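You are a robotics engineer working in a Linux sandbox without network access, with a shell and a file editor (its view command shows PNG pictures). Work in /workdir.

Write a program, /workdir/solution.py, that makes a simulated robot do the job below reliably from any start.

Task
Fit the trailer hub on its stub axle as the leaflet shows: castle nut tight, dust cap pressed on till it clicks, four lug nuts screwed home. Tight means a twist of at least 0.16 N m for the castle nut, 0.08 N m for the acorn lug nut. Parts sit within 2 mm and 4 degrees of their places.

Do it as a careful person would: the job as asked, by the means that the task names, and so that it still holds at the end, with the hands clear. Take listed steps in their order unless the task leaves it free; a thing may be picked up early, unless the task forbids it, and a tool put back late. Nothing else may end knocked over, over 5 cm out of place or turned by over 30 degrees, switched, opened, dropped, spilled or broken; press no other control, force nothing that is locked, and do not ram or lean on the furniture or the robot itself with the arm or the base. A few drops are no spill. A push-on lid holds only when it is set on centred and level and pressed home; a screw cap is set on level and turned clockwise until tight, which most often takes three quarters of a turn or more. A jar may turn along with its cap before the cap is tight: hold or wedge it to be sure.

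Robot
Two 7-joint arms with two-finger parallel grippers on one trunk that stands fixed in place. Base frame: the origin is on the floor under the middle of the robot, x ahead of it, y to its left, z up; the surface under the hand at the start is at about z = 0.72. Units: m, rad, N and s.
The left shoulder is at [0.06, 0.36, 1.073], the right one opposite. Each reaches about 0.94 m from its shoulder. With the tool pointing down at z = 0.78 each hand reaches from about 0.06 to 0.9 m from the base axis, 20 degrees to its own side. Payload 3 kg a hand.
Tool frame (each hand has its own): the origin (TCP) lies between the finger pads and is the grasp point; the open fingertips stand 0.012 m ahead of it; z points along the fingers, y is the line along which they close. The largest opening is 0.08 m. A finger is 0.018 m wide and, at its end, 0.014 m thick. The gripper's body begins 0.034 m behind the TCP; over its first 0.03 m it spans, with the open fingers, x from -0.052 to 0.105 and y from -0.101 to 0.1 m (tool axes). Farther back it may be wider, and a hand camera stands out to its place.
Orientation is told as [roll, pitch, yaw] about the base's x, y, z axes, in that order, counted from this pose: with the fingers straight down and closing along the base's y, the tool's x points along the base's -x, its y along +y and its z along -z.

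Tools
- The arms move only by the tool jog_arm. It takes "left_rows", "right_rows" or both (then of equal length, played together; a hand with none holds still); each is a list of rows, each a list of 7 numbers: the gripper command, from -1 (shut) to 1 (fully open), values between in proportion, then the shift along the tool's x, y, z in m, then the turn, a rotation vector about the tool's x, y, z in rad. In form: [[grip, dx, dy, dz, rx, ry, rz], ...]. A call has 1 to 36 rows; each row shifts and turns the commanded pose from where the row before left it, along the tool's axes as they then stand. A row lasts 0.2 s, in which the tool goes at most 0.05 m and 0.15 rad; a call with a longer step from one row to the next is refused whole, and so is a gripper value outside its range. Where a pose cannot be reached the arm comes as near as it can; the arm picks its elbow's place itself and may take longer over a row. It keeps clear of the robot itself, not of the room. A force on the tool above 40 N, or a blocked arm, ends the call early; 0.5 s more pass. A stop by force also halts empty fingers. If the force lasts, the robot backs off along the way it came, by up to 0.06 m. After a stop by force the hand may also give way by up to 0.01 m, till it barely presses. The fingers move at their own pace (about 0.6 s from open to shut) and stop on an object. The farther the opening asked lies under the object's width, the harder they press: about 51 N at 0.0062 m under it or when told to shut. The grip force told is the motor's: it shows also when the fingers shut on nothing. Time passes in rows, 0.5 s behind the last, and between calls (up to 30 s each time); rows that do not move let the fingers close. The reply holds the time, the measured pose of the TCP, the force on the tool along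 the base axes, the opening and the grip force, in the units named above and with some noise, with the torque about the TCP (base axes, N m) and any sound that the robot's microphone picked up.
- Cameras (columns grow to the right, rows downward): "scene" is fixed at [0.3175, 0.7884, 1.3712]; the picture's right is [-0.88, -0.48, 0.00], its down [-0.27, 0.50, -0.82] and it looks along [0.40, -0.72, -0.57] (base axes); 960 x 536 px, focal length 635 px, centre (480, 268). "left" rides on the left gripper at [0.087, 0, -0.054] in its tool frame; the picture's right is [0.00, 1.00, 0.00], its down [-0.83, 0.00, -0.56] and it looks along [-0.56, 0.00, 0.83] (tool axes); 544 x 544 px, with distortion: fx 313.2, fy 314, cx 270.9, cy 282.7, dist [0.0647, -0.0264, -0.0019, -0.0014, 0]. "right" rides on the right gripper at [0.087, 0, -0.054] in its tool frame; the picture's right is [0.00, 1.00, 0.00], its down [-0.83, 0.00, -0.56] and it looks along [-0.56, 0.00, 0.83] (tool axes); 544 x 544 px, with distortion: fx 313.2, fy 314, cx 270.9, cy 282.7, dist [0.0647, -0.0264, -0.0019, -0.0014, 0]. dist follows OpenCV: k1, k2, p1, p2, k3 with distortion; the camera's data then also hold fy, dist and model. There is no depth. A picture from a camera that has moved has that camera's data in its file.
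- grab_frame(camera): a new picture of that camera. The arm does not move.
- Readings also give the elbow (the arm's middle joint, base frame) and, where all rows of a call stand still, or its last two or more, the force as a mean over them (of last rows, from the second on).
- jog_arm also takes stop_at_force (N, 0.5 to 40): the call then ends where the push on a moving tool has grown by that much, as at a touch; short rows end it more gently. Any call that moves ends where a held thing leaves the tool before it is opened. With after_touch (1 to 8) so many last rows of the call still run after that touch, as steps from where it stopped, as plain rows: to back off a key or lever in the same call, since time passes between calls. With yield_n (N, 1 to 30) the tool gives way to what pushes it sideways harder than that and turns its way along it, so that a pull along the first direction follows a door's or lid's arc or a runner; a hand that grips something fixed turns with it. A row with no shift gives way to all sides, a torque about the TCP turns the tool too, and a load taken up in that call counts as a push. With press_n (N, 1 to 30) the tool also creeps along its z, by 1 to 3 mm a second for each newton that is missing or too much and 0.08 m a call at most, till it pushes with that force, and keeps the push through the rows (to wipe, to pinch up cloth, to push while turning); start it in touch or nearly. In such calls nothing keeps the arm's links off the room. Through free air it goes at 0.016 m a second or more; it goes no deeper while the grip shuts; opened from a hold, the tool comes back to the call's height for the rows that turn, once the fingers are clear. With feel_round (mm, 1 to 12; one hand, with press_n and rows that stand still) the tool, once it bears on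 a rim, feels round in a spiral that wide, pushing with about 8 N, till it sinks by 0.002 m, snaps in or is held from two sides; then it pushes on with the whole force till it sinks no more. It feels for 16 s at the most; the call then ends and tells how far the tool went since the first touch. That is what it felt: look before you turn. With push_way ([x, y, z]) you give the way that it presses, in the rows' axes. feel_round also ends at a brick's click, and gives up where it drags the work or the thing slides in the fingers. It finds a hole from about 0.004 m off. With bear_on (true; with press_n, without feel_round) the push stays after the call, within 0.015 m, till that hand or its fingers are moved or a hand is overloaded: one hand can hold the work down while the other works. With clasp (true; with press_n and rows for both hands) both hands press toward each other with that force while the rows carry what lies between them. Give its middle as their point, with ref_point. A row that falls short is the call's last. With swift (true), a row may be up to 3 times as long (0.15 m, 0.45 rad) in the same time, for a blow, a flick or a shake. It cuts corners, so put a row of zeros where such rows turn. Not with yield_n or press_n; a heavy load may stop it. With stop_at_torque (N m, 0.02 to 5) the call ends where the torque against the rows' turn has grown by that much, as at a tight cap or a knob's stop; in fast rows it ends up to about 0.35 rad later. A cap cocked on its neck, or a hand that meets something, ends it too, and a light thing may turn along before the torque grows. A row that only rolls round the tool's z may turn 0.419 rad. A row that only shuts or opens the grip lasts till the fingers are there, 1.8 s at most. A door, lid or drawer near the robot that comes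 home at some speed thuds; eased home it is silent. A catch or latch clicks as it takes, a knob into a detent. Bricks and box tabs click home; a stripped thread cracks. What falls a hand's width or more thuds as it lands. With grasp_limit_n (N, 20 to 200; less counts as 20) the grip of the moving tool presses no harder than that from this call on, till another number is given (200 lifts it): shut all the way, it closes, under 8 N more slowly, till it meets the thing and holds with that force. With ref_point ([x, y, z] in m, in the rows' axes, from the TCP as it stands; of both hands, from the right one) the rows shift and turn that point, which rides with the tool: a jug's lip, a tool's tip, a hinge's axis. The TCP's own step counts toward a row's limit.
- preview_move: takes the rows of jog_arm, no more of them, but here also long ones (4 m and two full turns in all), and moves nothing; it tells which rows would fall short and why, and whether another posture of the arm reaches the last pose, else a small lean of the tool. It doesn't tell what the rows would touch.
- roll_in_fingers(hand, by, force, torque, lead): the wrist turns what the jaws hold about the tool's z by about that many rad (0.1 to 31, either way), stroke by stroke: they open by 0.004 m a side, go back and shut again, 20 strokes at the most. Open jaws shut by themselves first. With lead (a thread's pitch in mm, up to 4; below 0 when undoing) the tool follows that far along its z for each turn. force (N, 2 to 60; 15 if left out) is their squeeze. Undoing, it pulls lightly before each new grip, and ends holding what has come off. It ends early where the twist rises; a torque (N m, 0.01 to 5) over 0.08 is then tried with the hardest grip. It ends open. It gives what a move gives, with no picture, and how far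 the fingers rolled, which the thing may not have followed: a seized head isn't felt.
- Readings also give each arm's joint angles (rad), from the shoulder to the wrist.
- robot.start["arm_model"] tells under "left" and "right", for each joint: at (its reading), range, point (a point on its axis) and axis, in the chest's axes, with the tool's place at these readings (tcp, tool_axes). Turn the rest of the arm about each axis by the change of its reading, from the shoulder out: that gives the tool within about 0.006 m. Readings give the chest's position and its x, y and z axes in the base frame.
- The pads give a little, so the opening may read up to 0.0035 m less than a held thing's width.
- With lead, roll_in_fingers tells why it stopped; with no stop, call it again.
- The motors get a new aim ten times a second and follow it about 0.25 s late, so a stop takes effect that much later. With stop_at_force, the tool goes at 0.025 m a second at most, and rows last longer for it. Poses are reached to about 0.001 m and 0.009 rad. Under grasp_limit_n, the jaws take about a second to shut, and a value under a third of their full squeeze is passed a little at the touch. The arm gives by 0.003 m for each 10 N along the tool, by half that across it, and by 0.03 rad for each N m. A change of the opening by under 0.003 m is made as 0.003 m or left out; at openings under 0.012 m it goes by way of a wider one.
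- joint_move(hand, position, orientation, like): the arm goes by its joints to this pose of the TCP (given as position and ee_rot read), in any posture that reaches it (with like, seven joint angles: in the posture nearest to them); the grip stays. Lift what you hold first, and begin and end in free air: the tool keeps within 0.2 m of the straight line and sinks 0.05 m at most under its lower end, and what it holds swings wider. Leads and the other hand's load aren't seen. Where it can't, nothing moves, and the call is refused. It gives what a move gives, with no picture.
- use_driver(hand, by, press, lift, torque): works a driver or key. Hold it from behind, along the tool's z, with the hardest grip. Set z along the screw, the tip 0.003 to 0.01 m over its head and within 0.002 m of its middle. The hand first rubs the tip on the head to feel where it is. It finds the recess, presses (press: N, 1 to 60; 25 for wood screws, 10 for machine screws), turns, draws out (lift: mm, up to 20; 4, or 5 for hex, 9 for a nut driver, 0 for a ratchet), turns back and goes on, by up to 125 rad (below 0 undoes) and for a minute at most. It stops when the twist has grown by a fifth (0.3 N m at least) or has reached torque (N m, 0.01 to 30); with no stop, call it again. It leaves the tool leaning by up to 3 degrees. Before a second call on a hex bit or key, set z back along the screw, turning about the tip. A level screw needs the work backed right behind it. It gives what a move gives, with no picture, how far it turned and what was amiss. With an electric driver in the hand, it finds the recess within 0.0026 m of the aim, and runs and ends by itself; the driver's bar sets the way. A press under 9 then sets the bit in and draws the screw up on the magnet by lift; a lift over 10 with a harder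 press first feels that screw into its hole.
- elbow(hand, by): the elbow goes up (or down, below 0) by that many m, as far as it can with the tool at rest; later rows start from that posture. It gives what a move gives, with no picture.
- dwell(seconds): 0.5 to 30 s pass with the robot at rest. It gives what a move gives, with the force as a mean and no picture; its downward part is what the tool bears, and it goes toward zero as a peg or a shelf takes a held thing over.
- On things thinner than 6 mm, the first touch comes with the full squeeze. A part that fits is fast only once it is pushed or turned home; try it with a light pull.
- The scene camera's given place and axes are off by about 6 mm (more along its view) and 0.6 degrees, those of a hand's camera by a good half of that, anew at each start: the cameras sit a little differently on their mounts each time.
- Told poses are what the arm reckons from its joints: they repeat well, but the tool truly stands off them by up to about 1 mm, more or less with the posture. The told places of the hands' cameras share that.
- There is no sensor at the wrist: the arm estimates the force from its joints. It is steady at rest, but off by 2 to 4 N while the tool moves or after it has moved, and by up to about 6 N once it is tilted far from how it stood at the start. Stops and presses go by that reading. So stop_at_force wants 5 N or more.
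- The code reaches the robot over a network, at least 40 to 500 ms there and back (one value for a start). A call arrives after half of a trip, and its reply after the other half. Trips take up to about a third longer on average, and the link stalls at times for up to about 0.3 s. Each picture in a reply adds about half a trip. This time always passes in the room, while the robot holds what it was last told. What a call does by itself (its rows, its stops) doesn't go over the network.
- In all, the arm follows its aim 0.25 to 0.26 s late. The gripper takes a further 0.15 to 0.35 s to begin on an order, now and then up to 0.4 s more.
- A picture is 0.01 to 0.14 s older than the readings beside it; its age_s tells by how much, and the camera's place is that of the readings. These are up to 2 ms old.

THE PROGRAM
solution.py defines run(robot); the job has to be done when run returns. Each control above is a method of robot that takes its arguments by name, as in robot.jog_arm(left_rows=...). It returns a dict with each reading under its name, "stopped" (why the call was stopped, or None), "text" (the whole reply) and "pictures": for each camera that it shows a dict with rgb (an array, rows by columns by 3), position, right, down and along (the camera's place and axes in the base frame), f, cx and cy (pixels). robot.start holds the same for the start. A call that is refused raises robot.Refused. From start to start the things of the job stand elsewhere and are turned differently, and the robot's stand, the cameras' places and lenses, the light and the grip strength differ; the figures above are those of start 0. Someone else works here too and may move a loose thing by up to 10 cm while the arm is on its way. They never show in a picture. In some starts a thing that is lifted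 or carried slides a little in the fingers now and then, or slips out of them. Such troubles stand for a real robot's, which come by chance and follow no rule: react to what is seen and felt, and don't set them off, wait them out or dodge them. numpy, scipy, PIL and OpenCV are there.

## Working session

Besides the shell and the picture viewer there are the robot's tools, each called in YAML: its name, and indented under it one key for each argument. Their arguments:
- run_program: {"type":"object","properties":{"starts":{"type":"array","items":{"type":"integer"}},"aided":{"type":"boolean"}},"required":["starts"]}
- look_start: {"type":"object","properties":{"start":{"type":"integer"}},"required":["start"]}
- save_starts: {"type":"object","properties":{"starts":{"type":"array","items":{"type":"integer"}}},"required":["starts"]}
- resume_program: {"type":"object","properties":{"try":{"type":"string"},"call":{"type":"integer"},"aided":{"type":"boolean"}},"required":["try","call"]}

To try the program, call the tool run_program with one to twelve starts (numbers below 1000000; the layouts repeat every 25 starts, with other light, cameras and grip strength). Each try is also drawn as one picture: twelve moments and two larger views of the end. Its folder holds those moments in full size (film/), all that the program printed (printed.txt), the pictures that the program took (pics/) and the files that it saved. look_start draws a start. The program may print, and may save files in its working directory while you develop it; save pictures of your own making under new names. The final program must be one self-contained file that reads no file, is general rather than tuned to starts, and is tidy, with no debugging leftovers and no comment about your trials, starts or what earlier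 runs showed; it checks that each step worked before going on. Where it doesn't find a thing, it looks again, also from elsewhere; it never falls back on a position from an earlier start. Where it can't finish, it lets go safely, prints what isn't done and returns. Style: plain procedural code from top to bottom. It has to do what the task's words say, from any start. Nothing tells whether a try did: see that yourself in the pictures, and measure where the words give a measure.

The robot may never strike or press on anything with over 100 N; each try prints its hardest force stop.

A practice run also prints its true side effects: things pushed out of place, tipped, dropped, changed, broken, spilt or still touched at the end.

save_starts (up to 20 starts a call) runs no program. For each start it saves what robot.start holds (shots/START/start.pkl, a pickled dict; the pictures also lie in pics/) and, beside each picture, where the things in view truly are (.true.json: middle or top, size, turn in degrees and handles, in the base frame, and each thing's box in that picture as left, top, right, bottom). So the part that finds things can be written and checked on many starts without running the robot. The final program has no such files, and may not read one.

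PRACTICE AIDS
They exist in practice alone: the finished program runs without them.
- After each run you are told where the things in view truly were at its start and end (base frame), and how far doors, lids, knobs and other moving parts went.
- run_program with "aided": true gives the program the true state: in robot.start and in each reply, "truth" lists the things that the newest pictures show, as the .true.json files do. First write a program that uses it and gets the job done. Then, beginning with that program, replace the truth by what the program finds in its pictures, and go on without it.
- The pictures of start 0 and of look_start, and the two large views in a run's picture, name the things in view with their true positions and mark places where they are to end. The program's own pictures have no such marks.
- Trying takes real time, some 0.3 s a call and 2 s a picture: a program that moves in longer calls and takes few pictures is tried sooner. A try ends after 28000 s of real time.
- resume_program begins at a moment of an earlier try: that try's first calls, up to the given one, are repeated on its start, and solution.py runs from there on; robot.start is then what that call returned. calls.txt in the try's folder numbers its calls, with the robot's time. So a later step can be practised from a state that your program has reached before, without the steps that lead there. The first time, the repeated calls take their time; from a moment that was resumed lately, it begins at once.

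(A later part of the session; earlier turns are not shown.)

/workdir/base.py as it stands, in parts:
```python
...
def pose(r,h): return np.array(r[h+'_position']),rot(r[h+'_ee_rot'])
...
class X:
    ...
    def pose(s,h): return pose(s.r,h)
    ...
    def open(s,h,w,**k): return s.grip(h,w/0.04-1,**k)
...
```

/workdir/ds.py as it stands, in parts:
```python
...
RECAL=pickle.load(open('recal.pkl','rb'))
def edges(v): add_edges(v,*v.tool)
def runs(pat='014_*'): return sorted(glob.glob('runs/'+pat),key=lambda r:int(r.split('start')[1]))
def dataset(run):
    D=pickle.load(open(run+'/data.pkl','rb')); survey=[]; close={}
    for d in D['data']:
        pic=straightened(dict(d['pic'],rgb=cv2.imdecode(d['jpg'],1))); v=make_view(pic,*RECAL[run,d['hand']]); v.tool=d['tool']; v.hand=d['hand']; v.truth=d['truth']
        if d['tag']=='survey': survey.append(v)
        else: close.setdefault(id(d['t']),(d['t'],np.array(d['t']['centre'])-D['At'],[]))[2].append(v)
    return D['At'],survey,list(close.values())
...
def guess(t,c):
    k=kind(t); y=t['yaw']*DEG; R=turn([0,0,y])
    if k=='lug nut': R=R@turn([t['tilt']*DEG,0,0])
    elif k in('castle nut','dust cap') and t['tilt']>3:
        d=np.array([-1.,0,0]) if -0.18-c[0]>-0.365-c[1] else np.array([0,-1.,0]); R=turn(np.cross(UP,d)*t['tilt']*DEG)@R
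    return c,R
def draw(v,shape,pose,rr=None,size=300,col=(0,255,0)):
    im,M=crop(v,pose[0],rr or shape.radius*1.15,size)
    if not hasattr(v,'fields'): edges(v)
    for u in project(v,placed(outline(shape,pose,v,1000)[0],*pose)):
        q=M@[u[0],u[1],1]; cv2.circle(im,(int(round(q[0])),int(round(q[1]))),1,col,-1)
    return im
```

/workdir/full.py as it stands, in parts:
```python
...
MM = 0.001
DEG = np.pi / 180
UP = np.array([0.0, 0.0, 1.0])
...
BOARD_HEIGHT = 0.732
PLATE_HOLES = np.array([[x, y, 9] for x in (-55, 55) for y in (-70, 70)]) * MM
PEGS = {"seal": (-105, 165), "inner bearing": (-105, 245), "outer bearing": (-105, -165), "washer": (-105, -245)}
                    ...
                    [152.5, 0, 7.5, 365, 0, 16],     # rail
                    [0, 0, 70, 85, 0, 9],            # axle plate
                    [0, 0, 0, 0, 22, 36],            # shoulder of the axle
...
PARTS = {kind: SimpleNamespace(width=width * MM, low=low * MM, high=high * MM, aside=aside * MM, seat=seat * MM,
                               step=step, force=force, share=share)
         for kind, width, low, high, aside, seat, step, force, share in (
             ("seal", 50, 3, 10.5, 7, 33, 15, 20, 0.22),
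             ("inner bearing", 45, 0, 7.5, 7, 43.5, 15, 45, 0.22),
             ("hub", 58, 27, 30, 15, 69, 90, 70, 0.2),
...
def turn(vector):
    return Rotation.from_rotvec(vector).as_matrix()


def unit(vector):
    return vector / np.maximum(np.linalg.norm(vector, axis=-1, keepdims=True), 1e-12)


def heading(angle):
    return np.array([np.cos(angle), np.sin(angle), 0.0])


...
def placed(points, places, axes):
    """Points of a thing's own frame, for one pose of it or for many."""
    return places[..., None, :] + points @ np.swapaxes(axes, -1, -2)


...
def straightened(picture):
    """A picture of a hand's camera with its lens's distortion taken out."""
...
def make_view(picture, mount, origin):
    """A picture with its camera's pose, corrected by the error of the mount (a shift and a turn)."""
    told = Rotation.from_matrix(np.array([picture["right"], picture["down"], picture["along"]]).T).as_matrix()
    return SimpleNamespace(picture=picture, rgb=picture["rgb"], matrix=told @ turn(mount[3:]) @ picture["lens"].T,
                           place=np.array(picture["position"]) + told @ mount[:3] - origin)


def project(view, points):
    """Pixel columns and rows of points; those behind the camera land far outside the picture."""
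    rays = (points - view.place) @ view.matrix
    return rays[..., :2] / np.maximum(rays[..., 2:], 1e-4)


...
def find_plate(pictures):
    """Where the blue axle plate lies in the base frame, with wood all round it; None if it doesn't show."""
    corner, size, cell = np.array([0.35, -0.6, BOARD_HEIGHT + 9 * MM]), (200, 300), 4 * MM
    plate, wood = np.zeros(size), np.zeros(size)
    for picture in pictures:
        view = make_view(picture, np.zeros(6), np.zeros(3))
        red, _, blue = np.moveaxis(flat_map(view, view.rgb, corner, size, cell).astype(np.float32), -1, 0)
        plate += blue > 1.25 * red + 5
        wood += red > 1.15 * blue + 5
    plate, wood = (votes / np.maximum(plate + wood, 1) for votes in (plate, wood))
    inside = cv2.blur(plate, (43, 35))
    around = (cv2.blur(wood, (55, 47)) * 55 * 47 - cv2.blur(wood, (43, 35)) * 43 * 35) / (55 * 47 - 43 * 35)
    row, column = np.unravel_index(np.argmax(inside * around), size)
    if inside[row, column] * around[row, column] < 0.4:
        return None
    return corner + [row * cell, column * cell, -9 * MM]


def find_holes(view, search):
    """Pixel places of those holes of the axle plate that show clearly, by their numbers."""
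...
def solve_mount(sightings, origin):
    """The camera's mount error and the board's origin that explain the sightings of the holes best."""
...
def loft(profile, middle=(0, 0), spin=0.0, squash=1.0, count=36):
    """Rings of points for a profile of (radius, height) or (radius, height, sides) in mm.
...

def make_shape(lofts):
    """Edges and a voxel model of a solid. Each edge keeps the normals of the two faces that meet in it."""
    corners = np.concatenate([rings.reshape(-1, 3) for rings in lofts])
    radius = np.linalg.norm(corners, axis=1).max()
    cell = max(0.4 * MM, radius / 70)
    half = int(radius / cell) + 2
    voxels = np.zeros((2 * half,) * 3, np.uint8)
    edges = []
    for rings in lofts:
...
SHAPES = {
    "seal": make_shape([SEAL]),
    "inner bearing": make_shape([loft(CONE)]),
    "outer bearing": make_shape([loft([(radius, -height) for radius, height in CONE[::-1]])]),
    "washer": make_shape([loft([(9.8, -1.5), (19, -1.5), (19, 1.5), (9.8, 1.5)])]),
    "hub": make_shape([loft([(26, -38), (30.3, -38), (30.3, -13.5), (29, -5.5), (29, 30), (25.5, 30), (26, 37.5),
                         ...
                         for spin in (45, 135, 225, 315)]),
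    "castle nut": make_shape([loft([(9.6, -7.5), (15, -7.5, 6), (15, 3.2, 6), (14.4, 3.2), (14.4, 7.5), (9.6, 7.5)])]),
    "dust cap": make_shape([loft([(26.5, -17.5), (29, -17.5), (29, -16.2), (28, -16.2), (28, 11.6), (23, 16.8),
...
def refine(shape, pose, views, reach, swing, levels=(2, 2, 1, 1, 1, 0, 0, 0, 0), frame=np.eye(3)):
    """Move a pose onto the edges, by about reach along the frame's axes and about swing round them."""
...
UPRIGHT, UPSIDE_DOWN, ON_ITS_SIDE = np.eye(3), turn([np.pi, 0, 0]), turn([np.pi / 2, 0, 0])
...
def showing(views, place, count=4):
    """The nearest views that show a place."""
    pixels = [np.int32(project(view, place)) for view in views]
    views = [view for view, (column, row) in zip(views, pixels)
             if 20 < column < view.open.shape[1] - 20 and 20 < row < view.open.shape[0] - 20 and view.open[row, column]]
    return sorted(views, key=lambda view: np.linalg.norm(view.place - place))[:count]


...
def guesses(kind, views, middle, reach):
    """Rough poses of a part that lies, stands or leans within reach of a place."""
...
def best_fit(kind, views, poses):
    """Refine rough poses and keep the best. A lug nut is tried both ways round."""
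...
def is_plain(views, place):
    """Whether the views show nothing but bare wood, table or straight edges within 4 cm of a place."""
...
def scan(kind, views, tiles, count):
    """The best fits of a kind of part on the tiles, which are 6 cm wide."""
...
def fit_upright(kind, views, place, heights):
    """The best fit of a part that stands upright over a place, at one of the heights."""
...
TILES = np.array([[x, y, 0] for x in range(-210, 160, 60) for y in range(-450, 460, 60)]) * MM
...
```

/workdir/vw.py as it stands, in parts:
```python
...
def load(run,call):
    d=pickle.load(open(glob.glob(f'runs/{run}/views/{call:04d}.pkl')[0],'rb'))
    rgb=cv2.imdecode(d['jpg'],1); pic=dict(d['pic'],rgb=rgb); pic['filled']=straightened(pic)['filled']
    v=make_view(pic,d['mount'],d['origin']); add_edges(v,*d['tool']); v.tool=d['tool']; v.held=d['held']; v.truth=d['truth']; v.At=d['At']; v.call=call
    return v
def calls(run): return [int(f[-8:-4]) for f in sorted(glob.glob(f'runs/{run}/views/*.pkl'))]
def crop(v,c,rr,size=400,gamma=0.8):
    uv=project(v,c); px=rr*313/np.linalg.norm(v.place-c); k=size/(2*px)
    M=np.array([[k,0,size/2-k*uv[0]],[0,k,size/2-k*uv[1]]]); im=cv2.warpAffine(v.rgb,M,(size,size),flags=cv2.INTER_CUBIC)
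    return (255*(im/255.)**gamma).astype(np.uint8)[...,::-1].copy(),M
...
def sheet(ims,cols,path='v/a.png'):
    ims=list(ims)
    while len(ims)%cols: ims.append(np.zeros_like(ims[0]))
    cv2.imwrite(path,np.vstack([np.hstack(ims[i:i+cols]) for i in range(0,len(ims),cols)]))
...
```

View /workdir/v/a.png

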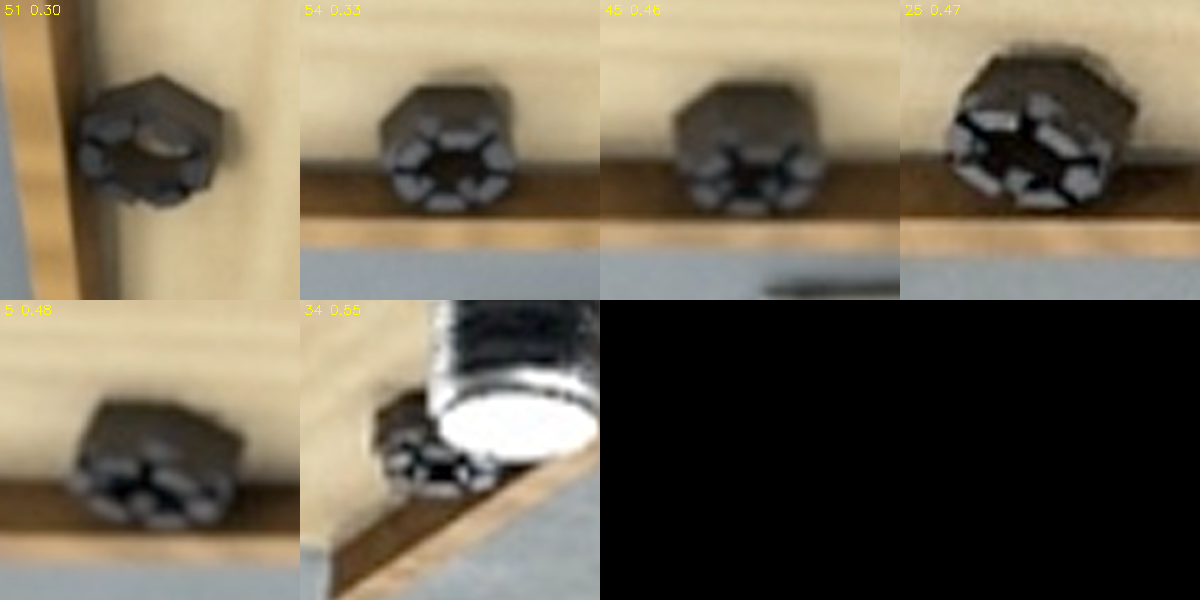

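```bash
cd /workdir && export OMP_NUM_THREADS=1 OPENBLAS_NUM_THREADS=1; python - <<'EOF'
s=open('vw.py').read()
s=s.replace("""    rgb=cv2.imdecode""","""    if not d['mount'].any():
        e=next(e for c in calls(run) if c>call for e in [pickle.load(open(f'runs/{run}/views/{c:04d}.pkl','rb'))] if e['mount'].any() and e['pic']['f']==d['pic']['f']); d['mount'],old,d['origin']=e['mount'],d['origin'],e['origin']; d['tool']=(d['tool'][0]+old-d['origin'],*d['tool'][1:])
    rgb=cv2.imdecode""")
open('vw.py','w').write(s)
EOF
cat > t18.py <<'EOF'
from vw import *
r='017_start5'; V=[load(r,c) for c in calls(r) if c<=80]
p=np.array([130,-263,7.5])*MM
for t in TILES[np.linalg.norm(TILES-p,axis=1)<0.06]:
    near=showing(V,t); G=guesses('castle nut',near,t,0.03)
    print(t*1000,[v.call for v in near],is_plain(near,t),[(round(g[0],2),g[1][0]*1000,round(g[1][1][2,2],2)) for g in G[:3]])
    f=best_fit('castle nut',showing(V,G[0][1][0]),[g[1] for g in G[:2]]); print('   ',f.pose[0]*1000,f.share,f.score)
f=best_fit('castle nut',showing(V,p),[(p,turn(UP*a*DEG)) for a in (0,20,40)]); print('   ',f.pose[0]*1000,f.share,f.score)
for f in scan('castle nut',V,TILES,8): print(f.pose[0]*1000,f.share,f.score)
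EOF
python t18.py
python - <<'EOF'
from ds import *
ims=[]
for run in runs()[:8]:
    At,survey,close=dataset(run)
    for t,c,vs in close:
        if 'castle' in t['name'] and t['tilt']<3:
            for v in vs: edges(v)
            f=best_fit('castle nut',vs,[g[1] for g in guesses('castle nut',vs,c,0.009)[:4]])
            v=max(vs,key=lambda v:unit(v.place-c)[2])
            g=np.stack(np.meshgrid(np.linspace(-20,20,300),np.linspace(-20,20,300),[7.5]),-1)[:,:,0]*MM
            u=project(v,placed(g.reshape(-1,3),*f.pose)).reshape(300,300,2).astype(np.float32)
            ims.append((255*(cv2.remap(v.rgb,u,None,cv2.INTER_CUBIC)/255.)**.6).astype(np.uint8)[...,::-1]); print(run,f.share,f.score,f.pose[1][2,2])
            ims.append(draw(vs[0],SHAPES['castle nut'],f.pose))
import vw; vw.sheet(ims[:8],4)
EOF
```

```text
[  90. -270.    0.] [51, 54, 62, 45] False [(np.float64(2.04), array([ 117. , -267. ,    7.5]), np.float64(1.0)), (np.float64(1.81), array([ 120. , -264. ,    7.5]), np.float64(-1.0)), (np.float64(1.75), array([ 117. , -267. ,    7.5]), np.float64(1.0))]
    [ 124.4  -263.53    7.94] 0.0951401971007853 -4.477722549438482
[ 150. -270.    0.] [51, 54, 45, 25] False [(np.float64(3.98), array([ 126. , -264. ,    7.5]), np.float64(-1.0)), (np.float64(3.01), array([ 126. , -264. ,    7.5]), np.float64(1.0)), (np.float64(2.76), array([ 126. , -264. ,    7.5]), np.float64(1.0))]
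    [ 129.03 -263.6     5.64] 0.12250749400968289 24.227087020874023
[ 150. -210.    0.] [51, 54, 31, 20] False [(np.float64(1.03), array([ 129. , -192. ,   18.4]), np.float64(0.81)), (np.float64(0.92), array([ 129. , -189. ,   18.4]), np.float64(0.81)), (np.float64(0.81), array([ 174.  , -204.  ,   14.27]), np.float64(0.81))]
    [ 128.65 -192.99   19.12] 0.018552786995070993 -92.89361238479614
    [ 129.95 -263.65    6.77] 0.12336978636062279 28.379217529296866
[-104.42  165.38    6.7 ] 0.1892297435227262 177.07378463745115
[-104.23  241.52    7.31] 0.15909332323293413 142.50464363098143
[-104.39  241.25    6.86] 0.15806084828923872 138.66764640808105
[-104.52 -165.81   10.61] 0.13781498661798167 81.54504241943357
[ -52.55 -285.72    9.  ] 0.11366628889532021 23.43051490783691
[ 2.75 -1.58 19.91] 0.10816624948375275 14.539581298828125
[-102.21 -247.61    6.24] 0.10266515095057087 4.944342041015602
[-62.86 -75.34  15.91] 0.07182393352076269 -46.76708192825319
runs/014_start3 0.30937878382935347 478.63946533203125 0.9999774499850859
runs/014_start4 0.38235597371827107 581.1604064941406 0.9999981065674155
runs/014_start8 0.297221560911863 351.35726470947264 0.9999785641826523
runs/014_start10 0.3350987700113572 506.20213317871094 0.9999117014993106
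```

View /workdir/v/a.png

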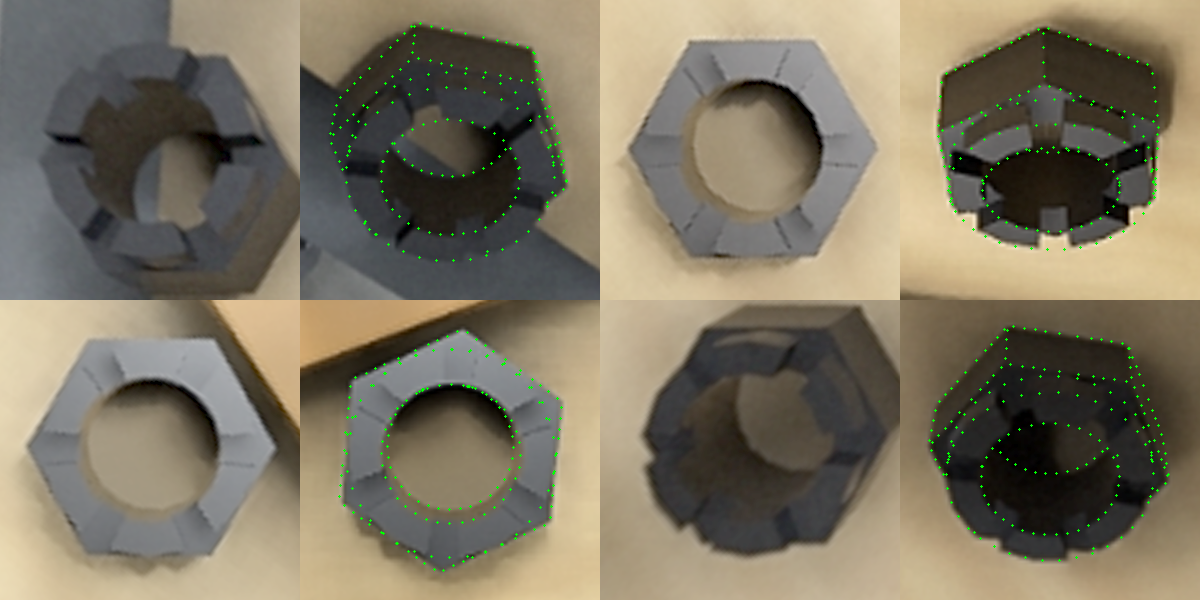

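```bash
cd /workdir && export OMP_NUM_THREADS=1 OPENBLAS_NUM_THREADS=1; cat > t19.py <<'EOF'
from ds import *
import full
S=[]
for run in runs():
    D=pickle.load(open(run+'/data.pkl','rb'))
    for hand in ('left','right'):
        pics=[straightened(dict(d['pic'],rgb=cv2.imdecode(d['jpg'],1))) for d in D['data'] if d['hand']==hand and d['tag']=='survey']
        m,o=RECAL[run,hand]
        sight=[(p,find_holes(make_view(p,m,o),3*MM)) for p in pics]
        S.append((run,hand,D['At'],o,[({k:x for k,x in p.items() if k not in('filled',)}|{'rgb':None},h) for p,h in sight if h]))
pickle.dump(S,open('sight.pkl','wb'))
EOF
python t19.py; cat > t20.py <<'EOF'
from ds import *
import full
S=pickle.load(open('sight.pkl','rb'))
print([ (len(s[4]),sum(len(h) for _,h in s[4])) for s in S][:6])
for z,sc in ((8,1),(9,1),(10,1),(11,1),(12,1),(10,1.005),(10,.995)):
    full.PLATE_HOLES=np.array([[x*sc,y*sc,z] for x in(-55,55) for y in(-70,70)])*MM
    R={'left':[],'right':[]}
    for run,hand,At,o,sight in S:
        m,org,e=solve_mount(sight,o); R[hand].append(np.r_[(org-At)[:2]*1000,m[:3]*1000,np.degrees(m[3:]),e])
    for h in R: print(z,sc,h,'mean',np.mean(R[h],0),'sd',np.std(R[h],0)[:5],'%.4f'%np.mean(R[h],0)[-1])
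EOF
python t20.py
```

```text
[(6, 18), (3, 8), (6, 17), (3, 9), (5, 16), (3, 8)]
8 1 left mean [ 0.08 -0.15 -0.87 -1.6   4.53 -0.02  0.08  0.07  0.12] sd [0.43 0.79 2.39 2.43 5.04] 0.1171
8 1 right mean [-0.12  0.1   0.12  0.24  1.15 -0.04 -0.03  0.02  0.09] sd [0.72 1.1  2.32 1.16 3.24] 0.0914
9 1 left mean [ 0.08 -0.14 -0.85 -1.05  3.73 -0.03  0.08  0.07  0.11] sd [0.43 0.77 2.37 2.45 5.05] 0.1136
9 1 right mean [-0.12  0.07  0.1   0.78  0.37 -0.04 -0.03  0.02  0.09] sd [0.7  1.1  2.3  1.16 3.24] 0.0908
10 1 left mean [ 0.07 -0.12 -0.83 -0.5   2.93 -0.03  0.07  0.07  0.11] sd [0.43 0.75 2.34 2.46 5.06] 0.1091
10 1 right mean [-0.12  0.05  0.09  1.32 -0.41 -0.05 -0.03  0.02  0.09] sd [0.68 1.1  2.29 1.16 3.24] 0.0912
11 1 left mean [ 0.07 -0.1  -0.8   0.06  2.13 -0.03  0.07  0.07  0.11] sd [0.43 0.73 2.31 2.46 5.08] 0.1066
11 1 right mean [-0.11  0.03  0.08  1.86 -1.19 -0.05 -0.03  0.02  0.09] sd [0.66 1.1  2.28 1.17 3.24] 0.0921
12 1 left mean [ 0.07 -0.07 -0.77  0.64  1.32 -0.03  0.07  0.07  0.1 ] sd [0.43 0.73 2.28 2.44 5.09] 0.1014
12 1 right mean [-0.11  0.    0.06  2.41 -1.97 -0.06 -0.03  0.02  0.09] sd [0.64 1.1  2.27 1.19 3.24] 0.0932
10 1.005 left mean [ 0.17 -0.37 -1.08 -0.39  2.06  0.    0.11  0.06  0.17] sd [0.45 0.75 2.3  2.47 5.08] 0.1668
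10 1.005 right mean [ 0.1   0.8   0.2   1.7  -1.78  0.02 -0.06  0.03  0.09] sd [0.66 1.1  2.32 1.15 3.34] 0.0943
10 0.995 left mean [-0.02  0.14 -0.61 -0.58  3.77 -0.06  0.04  0.08  0.18] sd [0.43 0.76 2.37 2.45 5.06] 0.1847
10 0.995 right mean [-0.34 -0.7  -0.05  0.92  0.97 -0.12 -0.    0.01  0.11] sd [0.69 1.09 2.25 1.19 3.15] 0.1090
```

```bash
cd /workdir && cat runs/*/log.txt runs/*/printed.txt 2>/dev/null | grep -v '^#' | grep -o 'stopped in row.*\|stopped af.*\|\[.[^]]*reach.*' | sed 's/[0-9]\+\(\.[0-9]\+\)\?/N/g; s/(right/(left/' | sort | uniq -c | sort -rn | cut -c1-520 | head -24
```

```text
     34 stopped in row N (left hand): the force on the tool changed by as much as was asked; the commanded pose now lies on the row's line, as far along as the tool got 
     17 stopped in row N (left hand): the held thing left the tool; the commanded pose is now the measured one 
      8 stopped in row N (left hand): the force on the tool changed by as much as was asked; the commanded pose now lies on the row's line, as far along as the tool got [-N, -N, -N]
      5 stopped in row N (left hand): the force on the tool changed by as much N 
      2 stopped in row N (left hand): the force on the tool passed its limit at N N (the readings are from after the stop); the commanded pose is now the measured one 
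      2 stopped in row N (left hand): the force on the tool changed by as much as was asked; the commanded pose now lies on the row's line, as far along as the tool got [ N -N -N]
      2 stopped in row N (left hand): the force on the tool changed by as much as was asked; the commanded pose now lies on the row's line, as far along as the tool got
      2 stopped in row N (left hand): the force on the tool changed by as much N ['stops so far: N, the hardest at N N']
      2 ['right hand out of reach, approached as far as the arm can: row N (row N: joint N at its end (N is at the shoulder); short by N m and N rad)']
      1 stopped in row N (left hand): the torque grew by the amount asked; the commanded pose is now the measured one
      1 stopped in row N (left hand): the torque grew by the amount asked; the N ['stops so far: N, the hardest at N N']
      1 stopped in row N (left hand): the force on the tool passed its limit  N ['stops so far: N, the hardest at N N']
      1 stopped in row N (left hand): the force on the tool changed by as much as was asked; the commanded pose now lies on the row's line, as far along as the tool got [N, -N, -N]
      1 stopped in row N (left hand): the force on the tool changed by as much as was asked; the commanded pose now lies on the row's line, as far along as the tool got [-N, N, -N]
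      1 stopped in row N (left hand): the force on the tool changed by as much as was asked; the commanded pose now lies on the row's line, as far along as the tool got [-N, -N, N]
      1 stopped in row N (left hand): the force on the tool changed by as much as was asked; the commanded pose now lies on the row's line, as far along as the tool got [-N -N.  -N]
      1 stopped in row N (left hand): the force on the tool changed by as much as was asked; the commanded pose now lies on the row's line, as far along as the tool got [-N -N -N]
      1 stopped in row N (left hand): the force on the tool changed by as much as was asked; the commanded pose now lies on the row's line, as far along as the tool got [-N -N  N]
      1 stopped in row N (left hand): the force on the tool changed by as much as was asked; the commanded pose now lies on the row's line, as far along as the tool got [-N -N  N. ]
      1 stopped in row N (left hand): the force on the tool changed by as much as was asked; the commanded pose now lies on the row's line, as far along as the tool got [ N.  -N -N]
      1 stopped in row N (left hand): the force on the tool changed by as muc N ['stops so far: N, the hardest at N N']
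      1 stopped in row N (left hand): the force on the tool changed by as muc N 
      1 stopped in row N (left hand): the force on the tool changed by as mu N ['stops so far: N, the hardest at N N']
      1 ['right hand out of reach, approached as far as the arm can: row N (row N: the arm is stretched; short by N m and N rad)']
```

```bash
cd /workdir && export OMP_NUM_THREADS=1 OPENBLAS_NUM_THREADS=1; python - <<'EOF'
p='src/e_shapes.py'; s=open(p).read()
s=s.replace('''def make_shape(lofts):''','''def crown_tooth(middle):
    """Rings of points for one of the teeth between the castle nut's slots."""
    angles = (middle + np.array([-20, -7, 7, 20])) * DEG
    face = np.array([14.4 * heading(angle) for angle in angles] + [9.6 * heading(angle) for angle in angles[::-1]])
    core = np.broadcast_to(face.mean(0), face.shape)
    return np.array([core + 3.2 * UP, face + 3.2 * UP, face + 7.5 * UP, core + 7.5 * UP]) * MM


def make_shape(lofts):''')
s=s.replace('''make_shape([loft([(9.6, -7.5), (15, -7.5, 6), (15, 3.2, 6), (14.4, 3.2), (14.4, 7.5), (9.6, 7.5)])]),''','''make_shape([loft([(9.6, -7.5), (15, -7.5, 6), (15, 3.2, 6), (9.6, 3.2)])]
                             + [crown_tooth(middle) for middle in range(30, 360, 60)]),''')
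open(p,'w').write(s)
p='src/a_head.py'; s=open(p).read()
s=s.replace("[[x, y, 9] for","[[x, y, 10] for").replace("[0, 0, 70, 85, 0, 9],            #","[0, 0, 70, 85, 0, 10],           #")
open(p,'w').write(s)
p='src/d_camera.py'; s=open(p).read()
s=s.replace("BOARD_HEIGHT + 9 * MM","BOARD_HEIGHT + 10 * MM").replace("column * cell, -9 * MM]","column * cell, -10 * MM]")
open(p,'w').write(s)
EOF
cp full.py full_old.py; cat src/*.py > full.py
cat > t21.py <<'EOF'
from ds import *
import full_old,vw
ims=[]
for run in runs():
    At,survey,close=dataset(run)
    for t,c,vs in close:
        if 'castle' in t['name']:
            for v in vs: edges(v)
            near=[v for v in survey if 0<project(v,c).min() and project(v,c).max()<544]
            for v in near: edges(v)
            out=[]
            for M in (full_old,full):
                f=M.best_fit('castle nut',vs,[g[1] for g in M.guesses('castle nut',vs,c,0.009)[:4]])
                g=M.best_fit('castle nut',showing(near,c),[g[1] for g in M.guesses('castle nut',showing(near,c),c+[.01,.005,0],0.03)[:2]])
                u=M.refine(M.SHAPES['castle nut'],(f.pose[0],f.pose[1]@UPSIDE_DOWN),vs,0.0015,6*DEG)
                out.append('close %.2f %4.0f up%.1f e%.1f flipped %.2f | far %.2f %4.0f e%.1f'%(f.share,f.score,f.pose[1][2,2],1000*np.linalg.norm(f.pose[0]-c),u.share,g.share,g.score,1000*np.linalg.norm(g.pose[0]-c)))
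            print(run[9:],'  ||  '.join(out)); ims.append(draw(vs[0],SHAPES['castle nut'],f.pose))
vw.sheet(ims[:8],4)
EOF
python t21.py
```

```text
start1 close 0.29  426 up0.9 e1.7 flipped 0.20 | far 0.26  145 e1.8  ||  close 0.12   45 up1.0 e3.4 flipped 0.19 | far 0.08  -16 e2.5
start2 close 0.25  314 up0.8 e1.5 flipped 0.21 | far 0.20  121 e3.2  ||  close 0.26  388 up0.8 e1.4 flipped 0.18 | far 0.20  171 e1.4
start3 close 0.31  479 up1.0 e0.5 flipped 0.18 | far 0.32  454 e0.1  ||  close 0.30  561 up1.0 e0.5 flipped 0.15 | far 0.33  531 e0.1
start4 close 0.38  581 up1.0 e0.7 flipped 0.36 | far 0.24  199 e0.6  ||  close 0.39  720 up1.0 e0.7 flipped 0.35 | far 0.21  187 e0.4
start8 close 0.30  351 up1.0 e0.6 flipped 0.29 | far 0.16   63 e3.5  ||  close 0.31  465 up1.0 e0.5 flipped 0.27 | far 0.18  133 e0.6
start10 close 0.34  506 up1.0 e0.1 flipped 0.23 | far 0.26  286 e0.7  ||  close 0.32  578 up1.0 e0.1 flipped 0.29 | far 0.24  293 e0.6
start13 close 0.35  562 up0.9 e0.5 flipped 0.21 | far 0.29  269 e0.9  ||  close 0.36  702 up0.9 e0.5 flipped 0.29 | far 0.27  286 e0.7
start15 close 0.26  358 up0.9 e1.1 flipped 0.22 | far 0.23  121 e0.9  ||  close 0.17  197 up0.9 e2.6 flipped 0.21 | far 0.25  163 e0.9
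start18 close 0.38  611 up1.0 e0.5 flipped 0.28 | far 0.31  337 e0.7  ||  close 0.36  685 up1.0 e0.5 flipped 0.33 | far 0.29  366 e0.5
start19 close 0.31  438 up0.9 e0.3 flipped 0.21 | far 0.26  221 e0.5  ||  close 0.33  581 up0.9 e0.2 flipped 0.19 | far 0.23  227 e0.5
start21 close 0.26  354 up1.0 e0.4 flipped 0.20 | far 0.22  189 e0.3  ||  close 0.26  434 up1.0 e0.3 flipped 0.20 | far 0.22  216 e0.4
start22 close 0.38  562 up1.0 e0.3 flipped 0.36 | far 0.25  222 e0.6  ||  close 0.38  686 up1.0 e0.3 flipped 0.34 | far 0.21  197 e0.5
```

```bash
cd /workdir && export OMP_NUM_THREADS=1 OPENBLAS_NUM_THREADS=1; cat > t22.py <<'EOF'
from vw import *
def test(r,cs,k):
    V=[load(r,c) for c in cs]; seat=PARTS[k].seat
    f=fit_upright(k,V,np.zeros(3),np.array([seat])); print(r,cs,k,'%.2f %.0f dz %.1f'%(f.share,f.score,(f.pose[0][2]-seat)*1000))
r='017_start5'
for cs,ks in (((107,110),('seal','inner bearing')),((135,138),('inner bearing','hub')),((163,166),('hub','outer bearing')),((191,194),('outer bearing','washer')),((219,222),('washer','castle nut'))):
    for k in ks: test(r,cs,k)
test('017_start7',(135,138),'inner bearing'); test('017_start13',(155,158),'inner bearing'); test('017_start1',(157,160),'inner bearing'); test('016_start7',(107,110),'seal')
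ims=[]
for cs,z in (((107,110),33),((135,138),43),((163,166),103),((191,194),103),((219,222),111)):
    for c in cs: ims.append(crop(load(r,c),z*MM*UP,0.04,240)[0])
sheet(ims,5,'v/b.png')
a,b=cv2.imread('v/a.png'),cv2.imread('v/b.png'); cv2.imwrite('v/a.png',np.vstack([a,b]))
EOF
python t22.py
```

```text
017_start5 (107, 110) seal 0.38 474 dz -0.6
017_start5 (107, 110) inner bearing 0.03 -124 dz 1.4
017_start5 (135, 138) inner bearing 0.31 364 dz -0.5
017_start5 (135, 138) hub 0.01 -550 dz 0.8
017_start5 (163, 166) hub 0.44 1472 dz 0.1
017_start5 (163, 166) outer bearing 0.16 89 dz -2.7
017_start5 (191, 194) outer bearing 0.42 580 dz -1.0
017_start5 (191, 194) washer 0.27 157 dz -2.3
017_start5 (219, 222) washer 0.31 209 dz -0.6
017_start5 (219, 222) castle nut 0.11 20 dz -5.0
017_start7 (135, 138) inner bearing 0.19 164 dz -11.2
017_start13 (155, 158) inner bearing 0.21 174 dz -13.8
017_start1 (157, 160) inner bearing 0.20 162 dz -11.0
016_start7 (107, 110) seal 0.07 -51 dz -1.6
```

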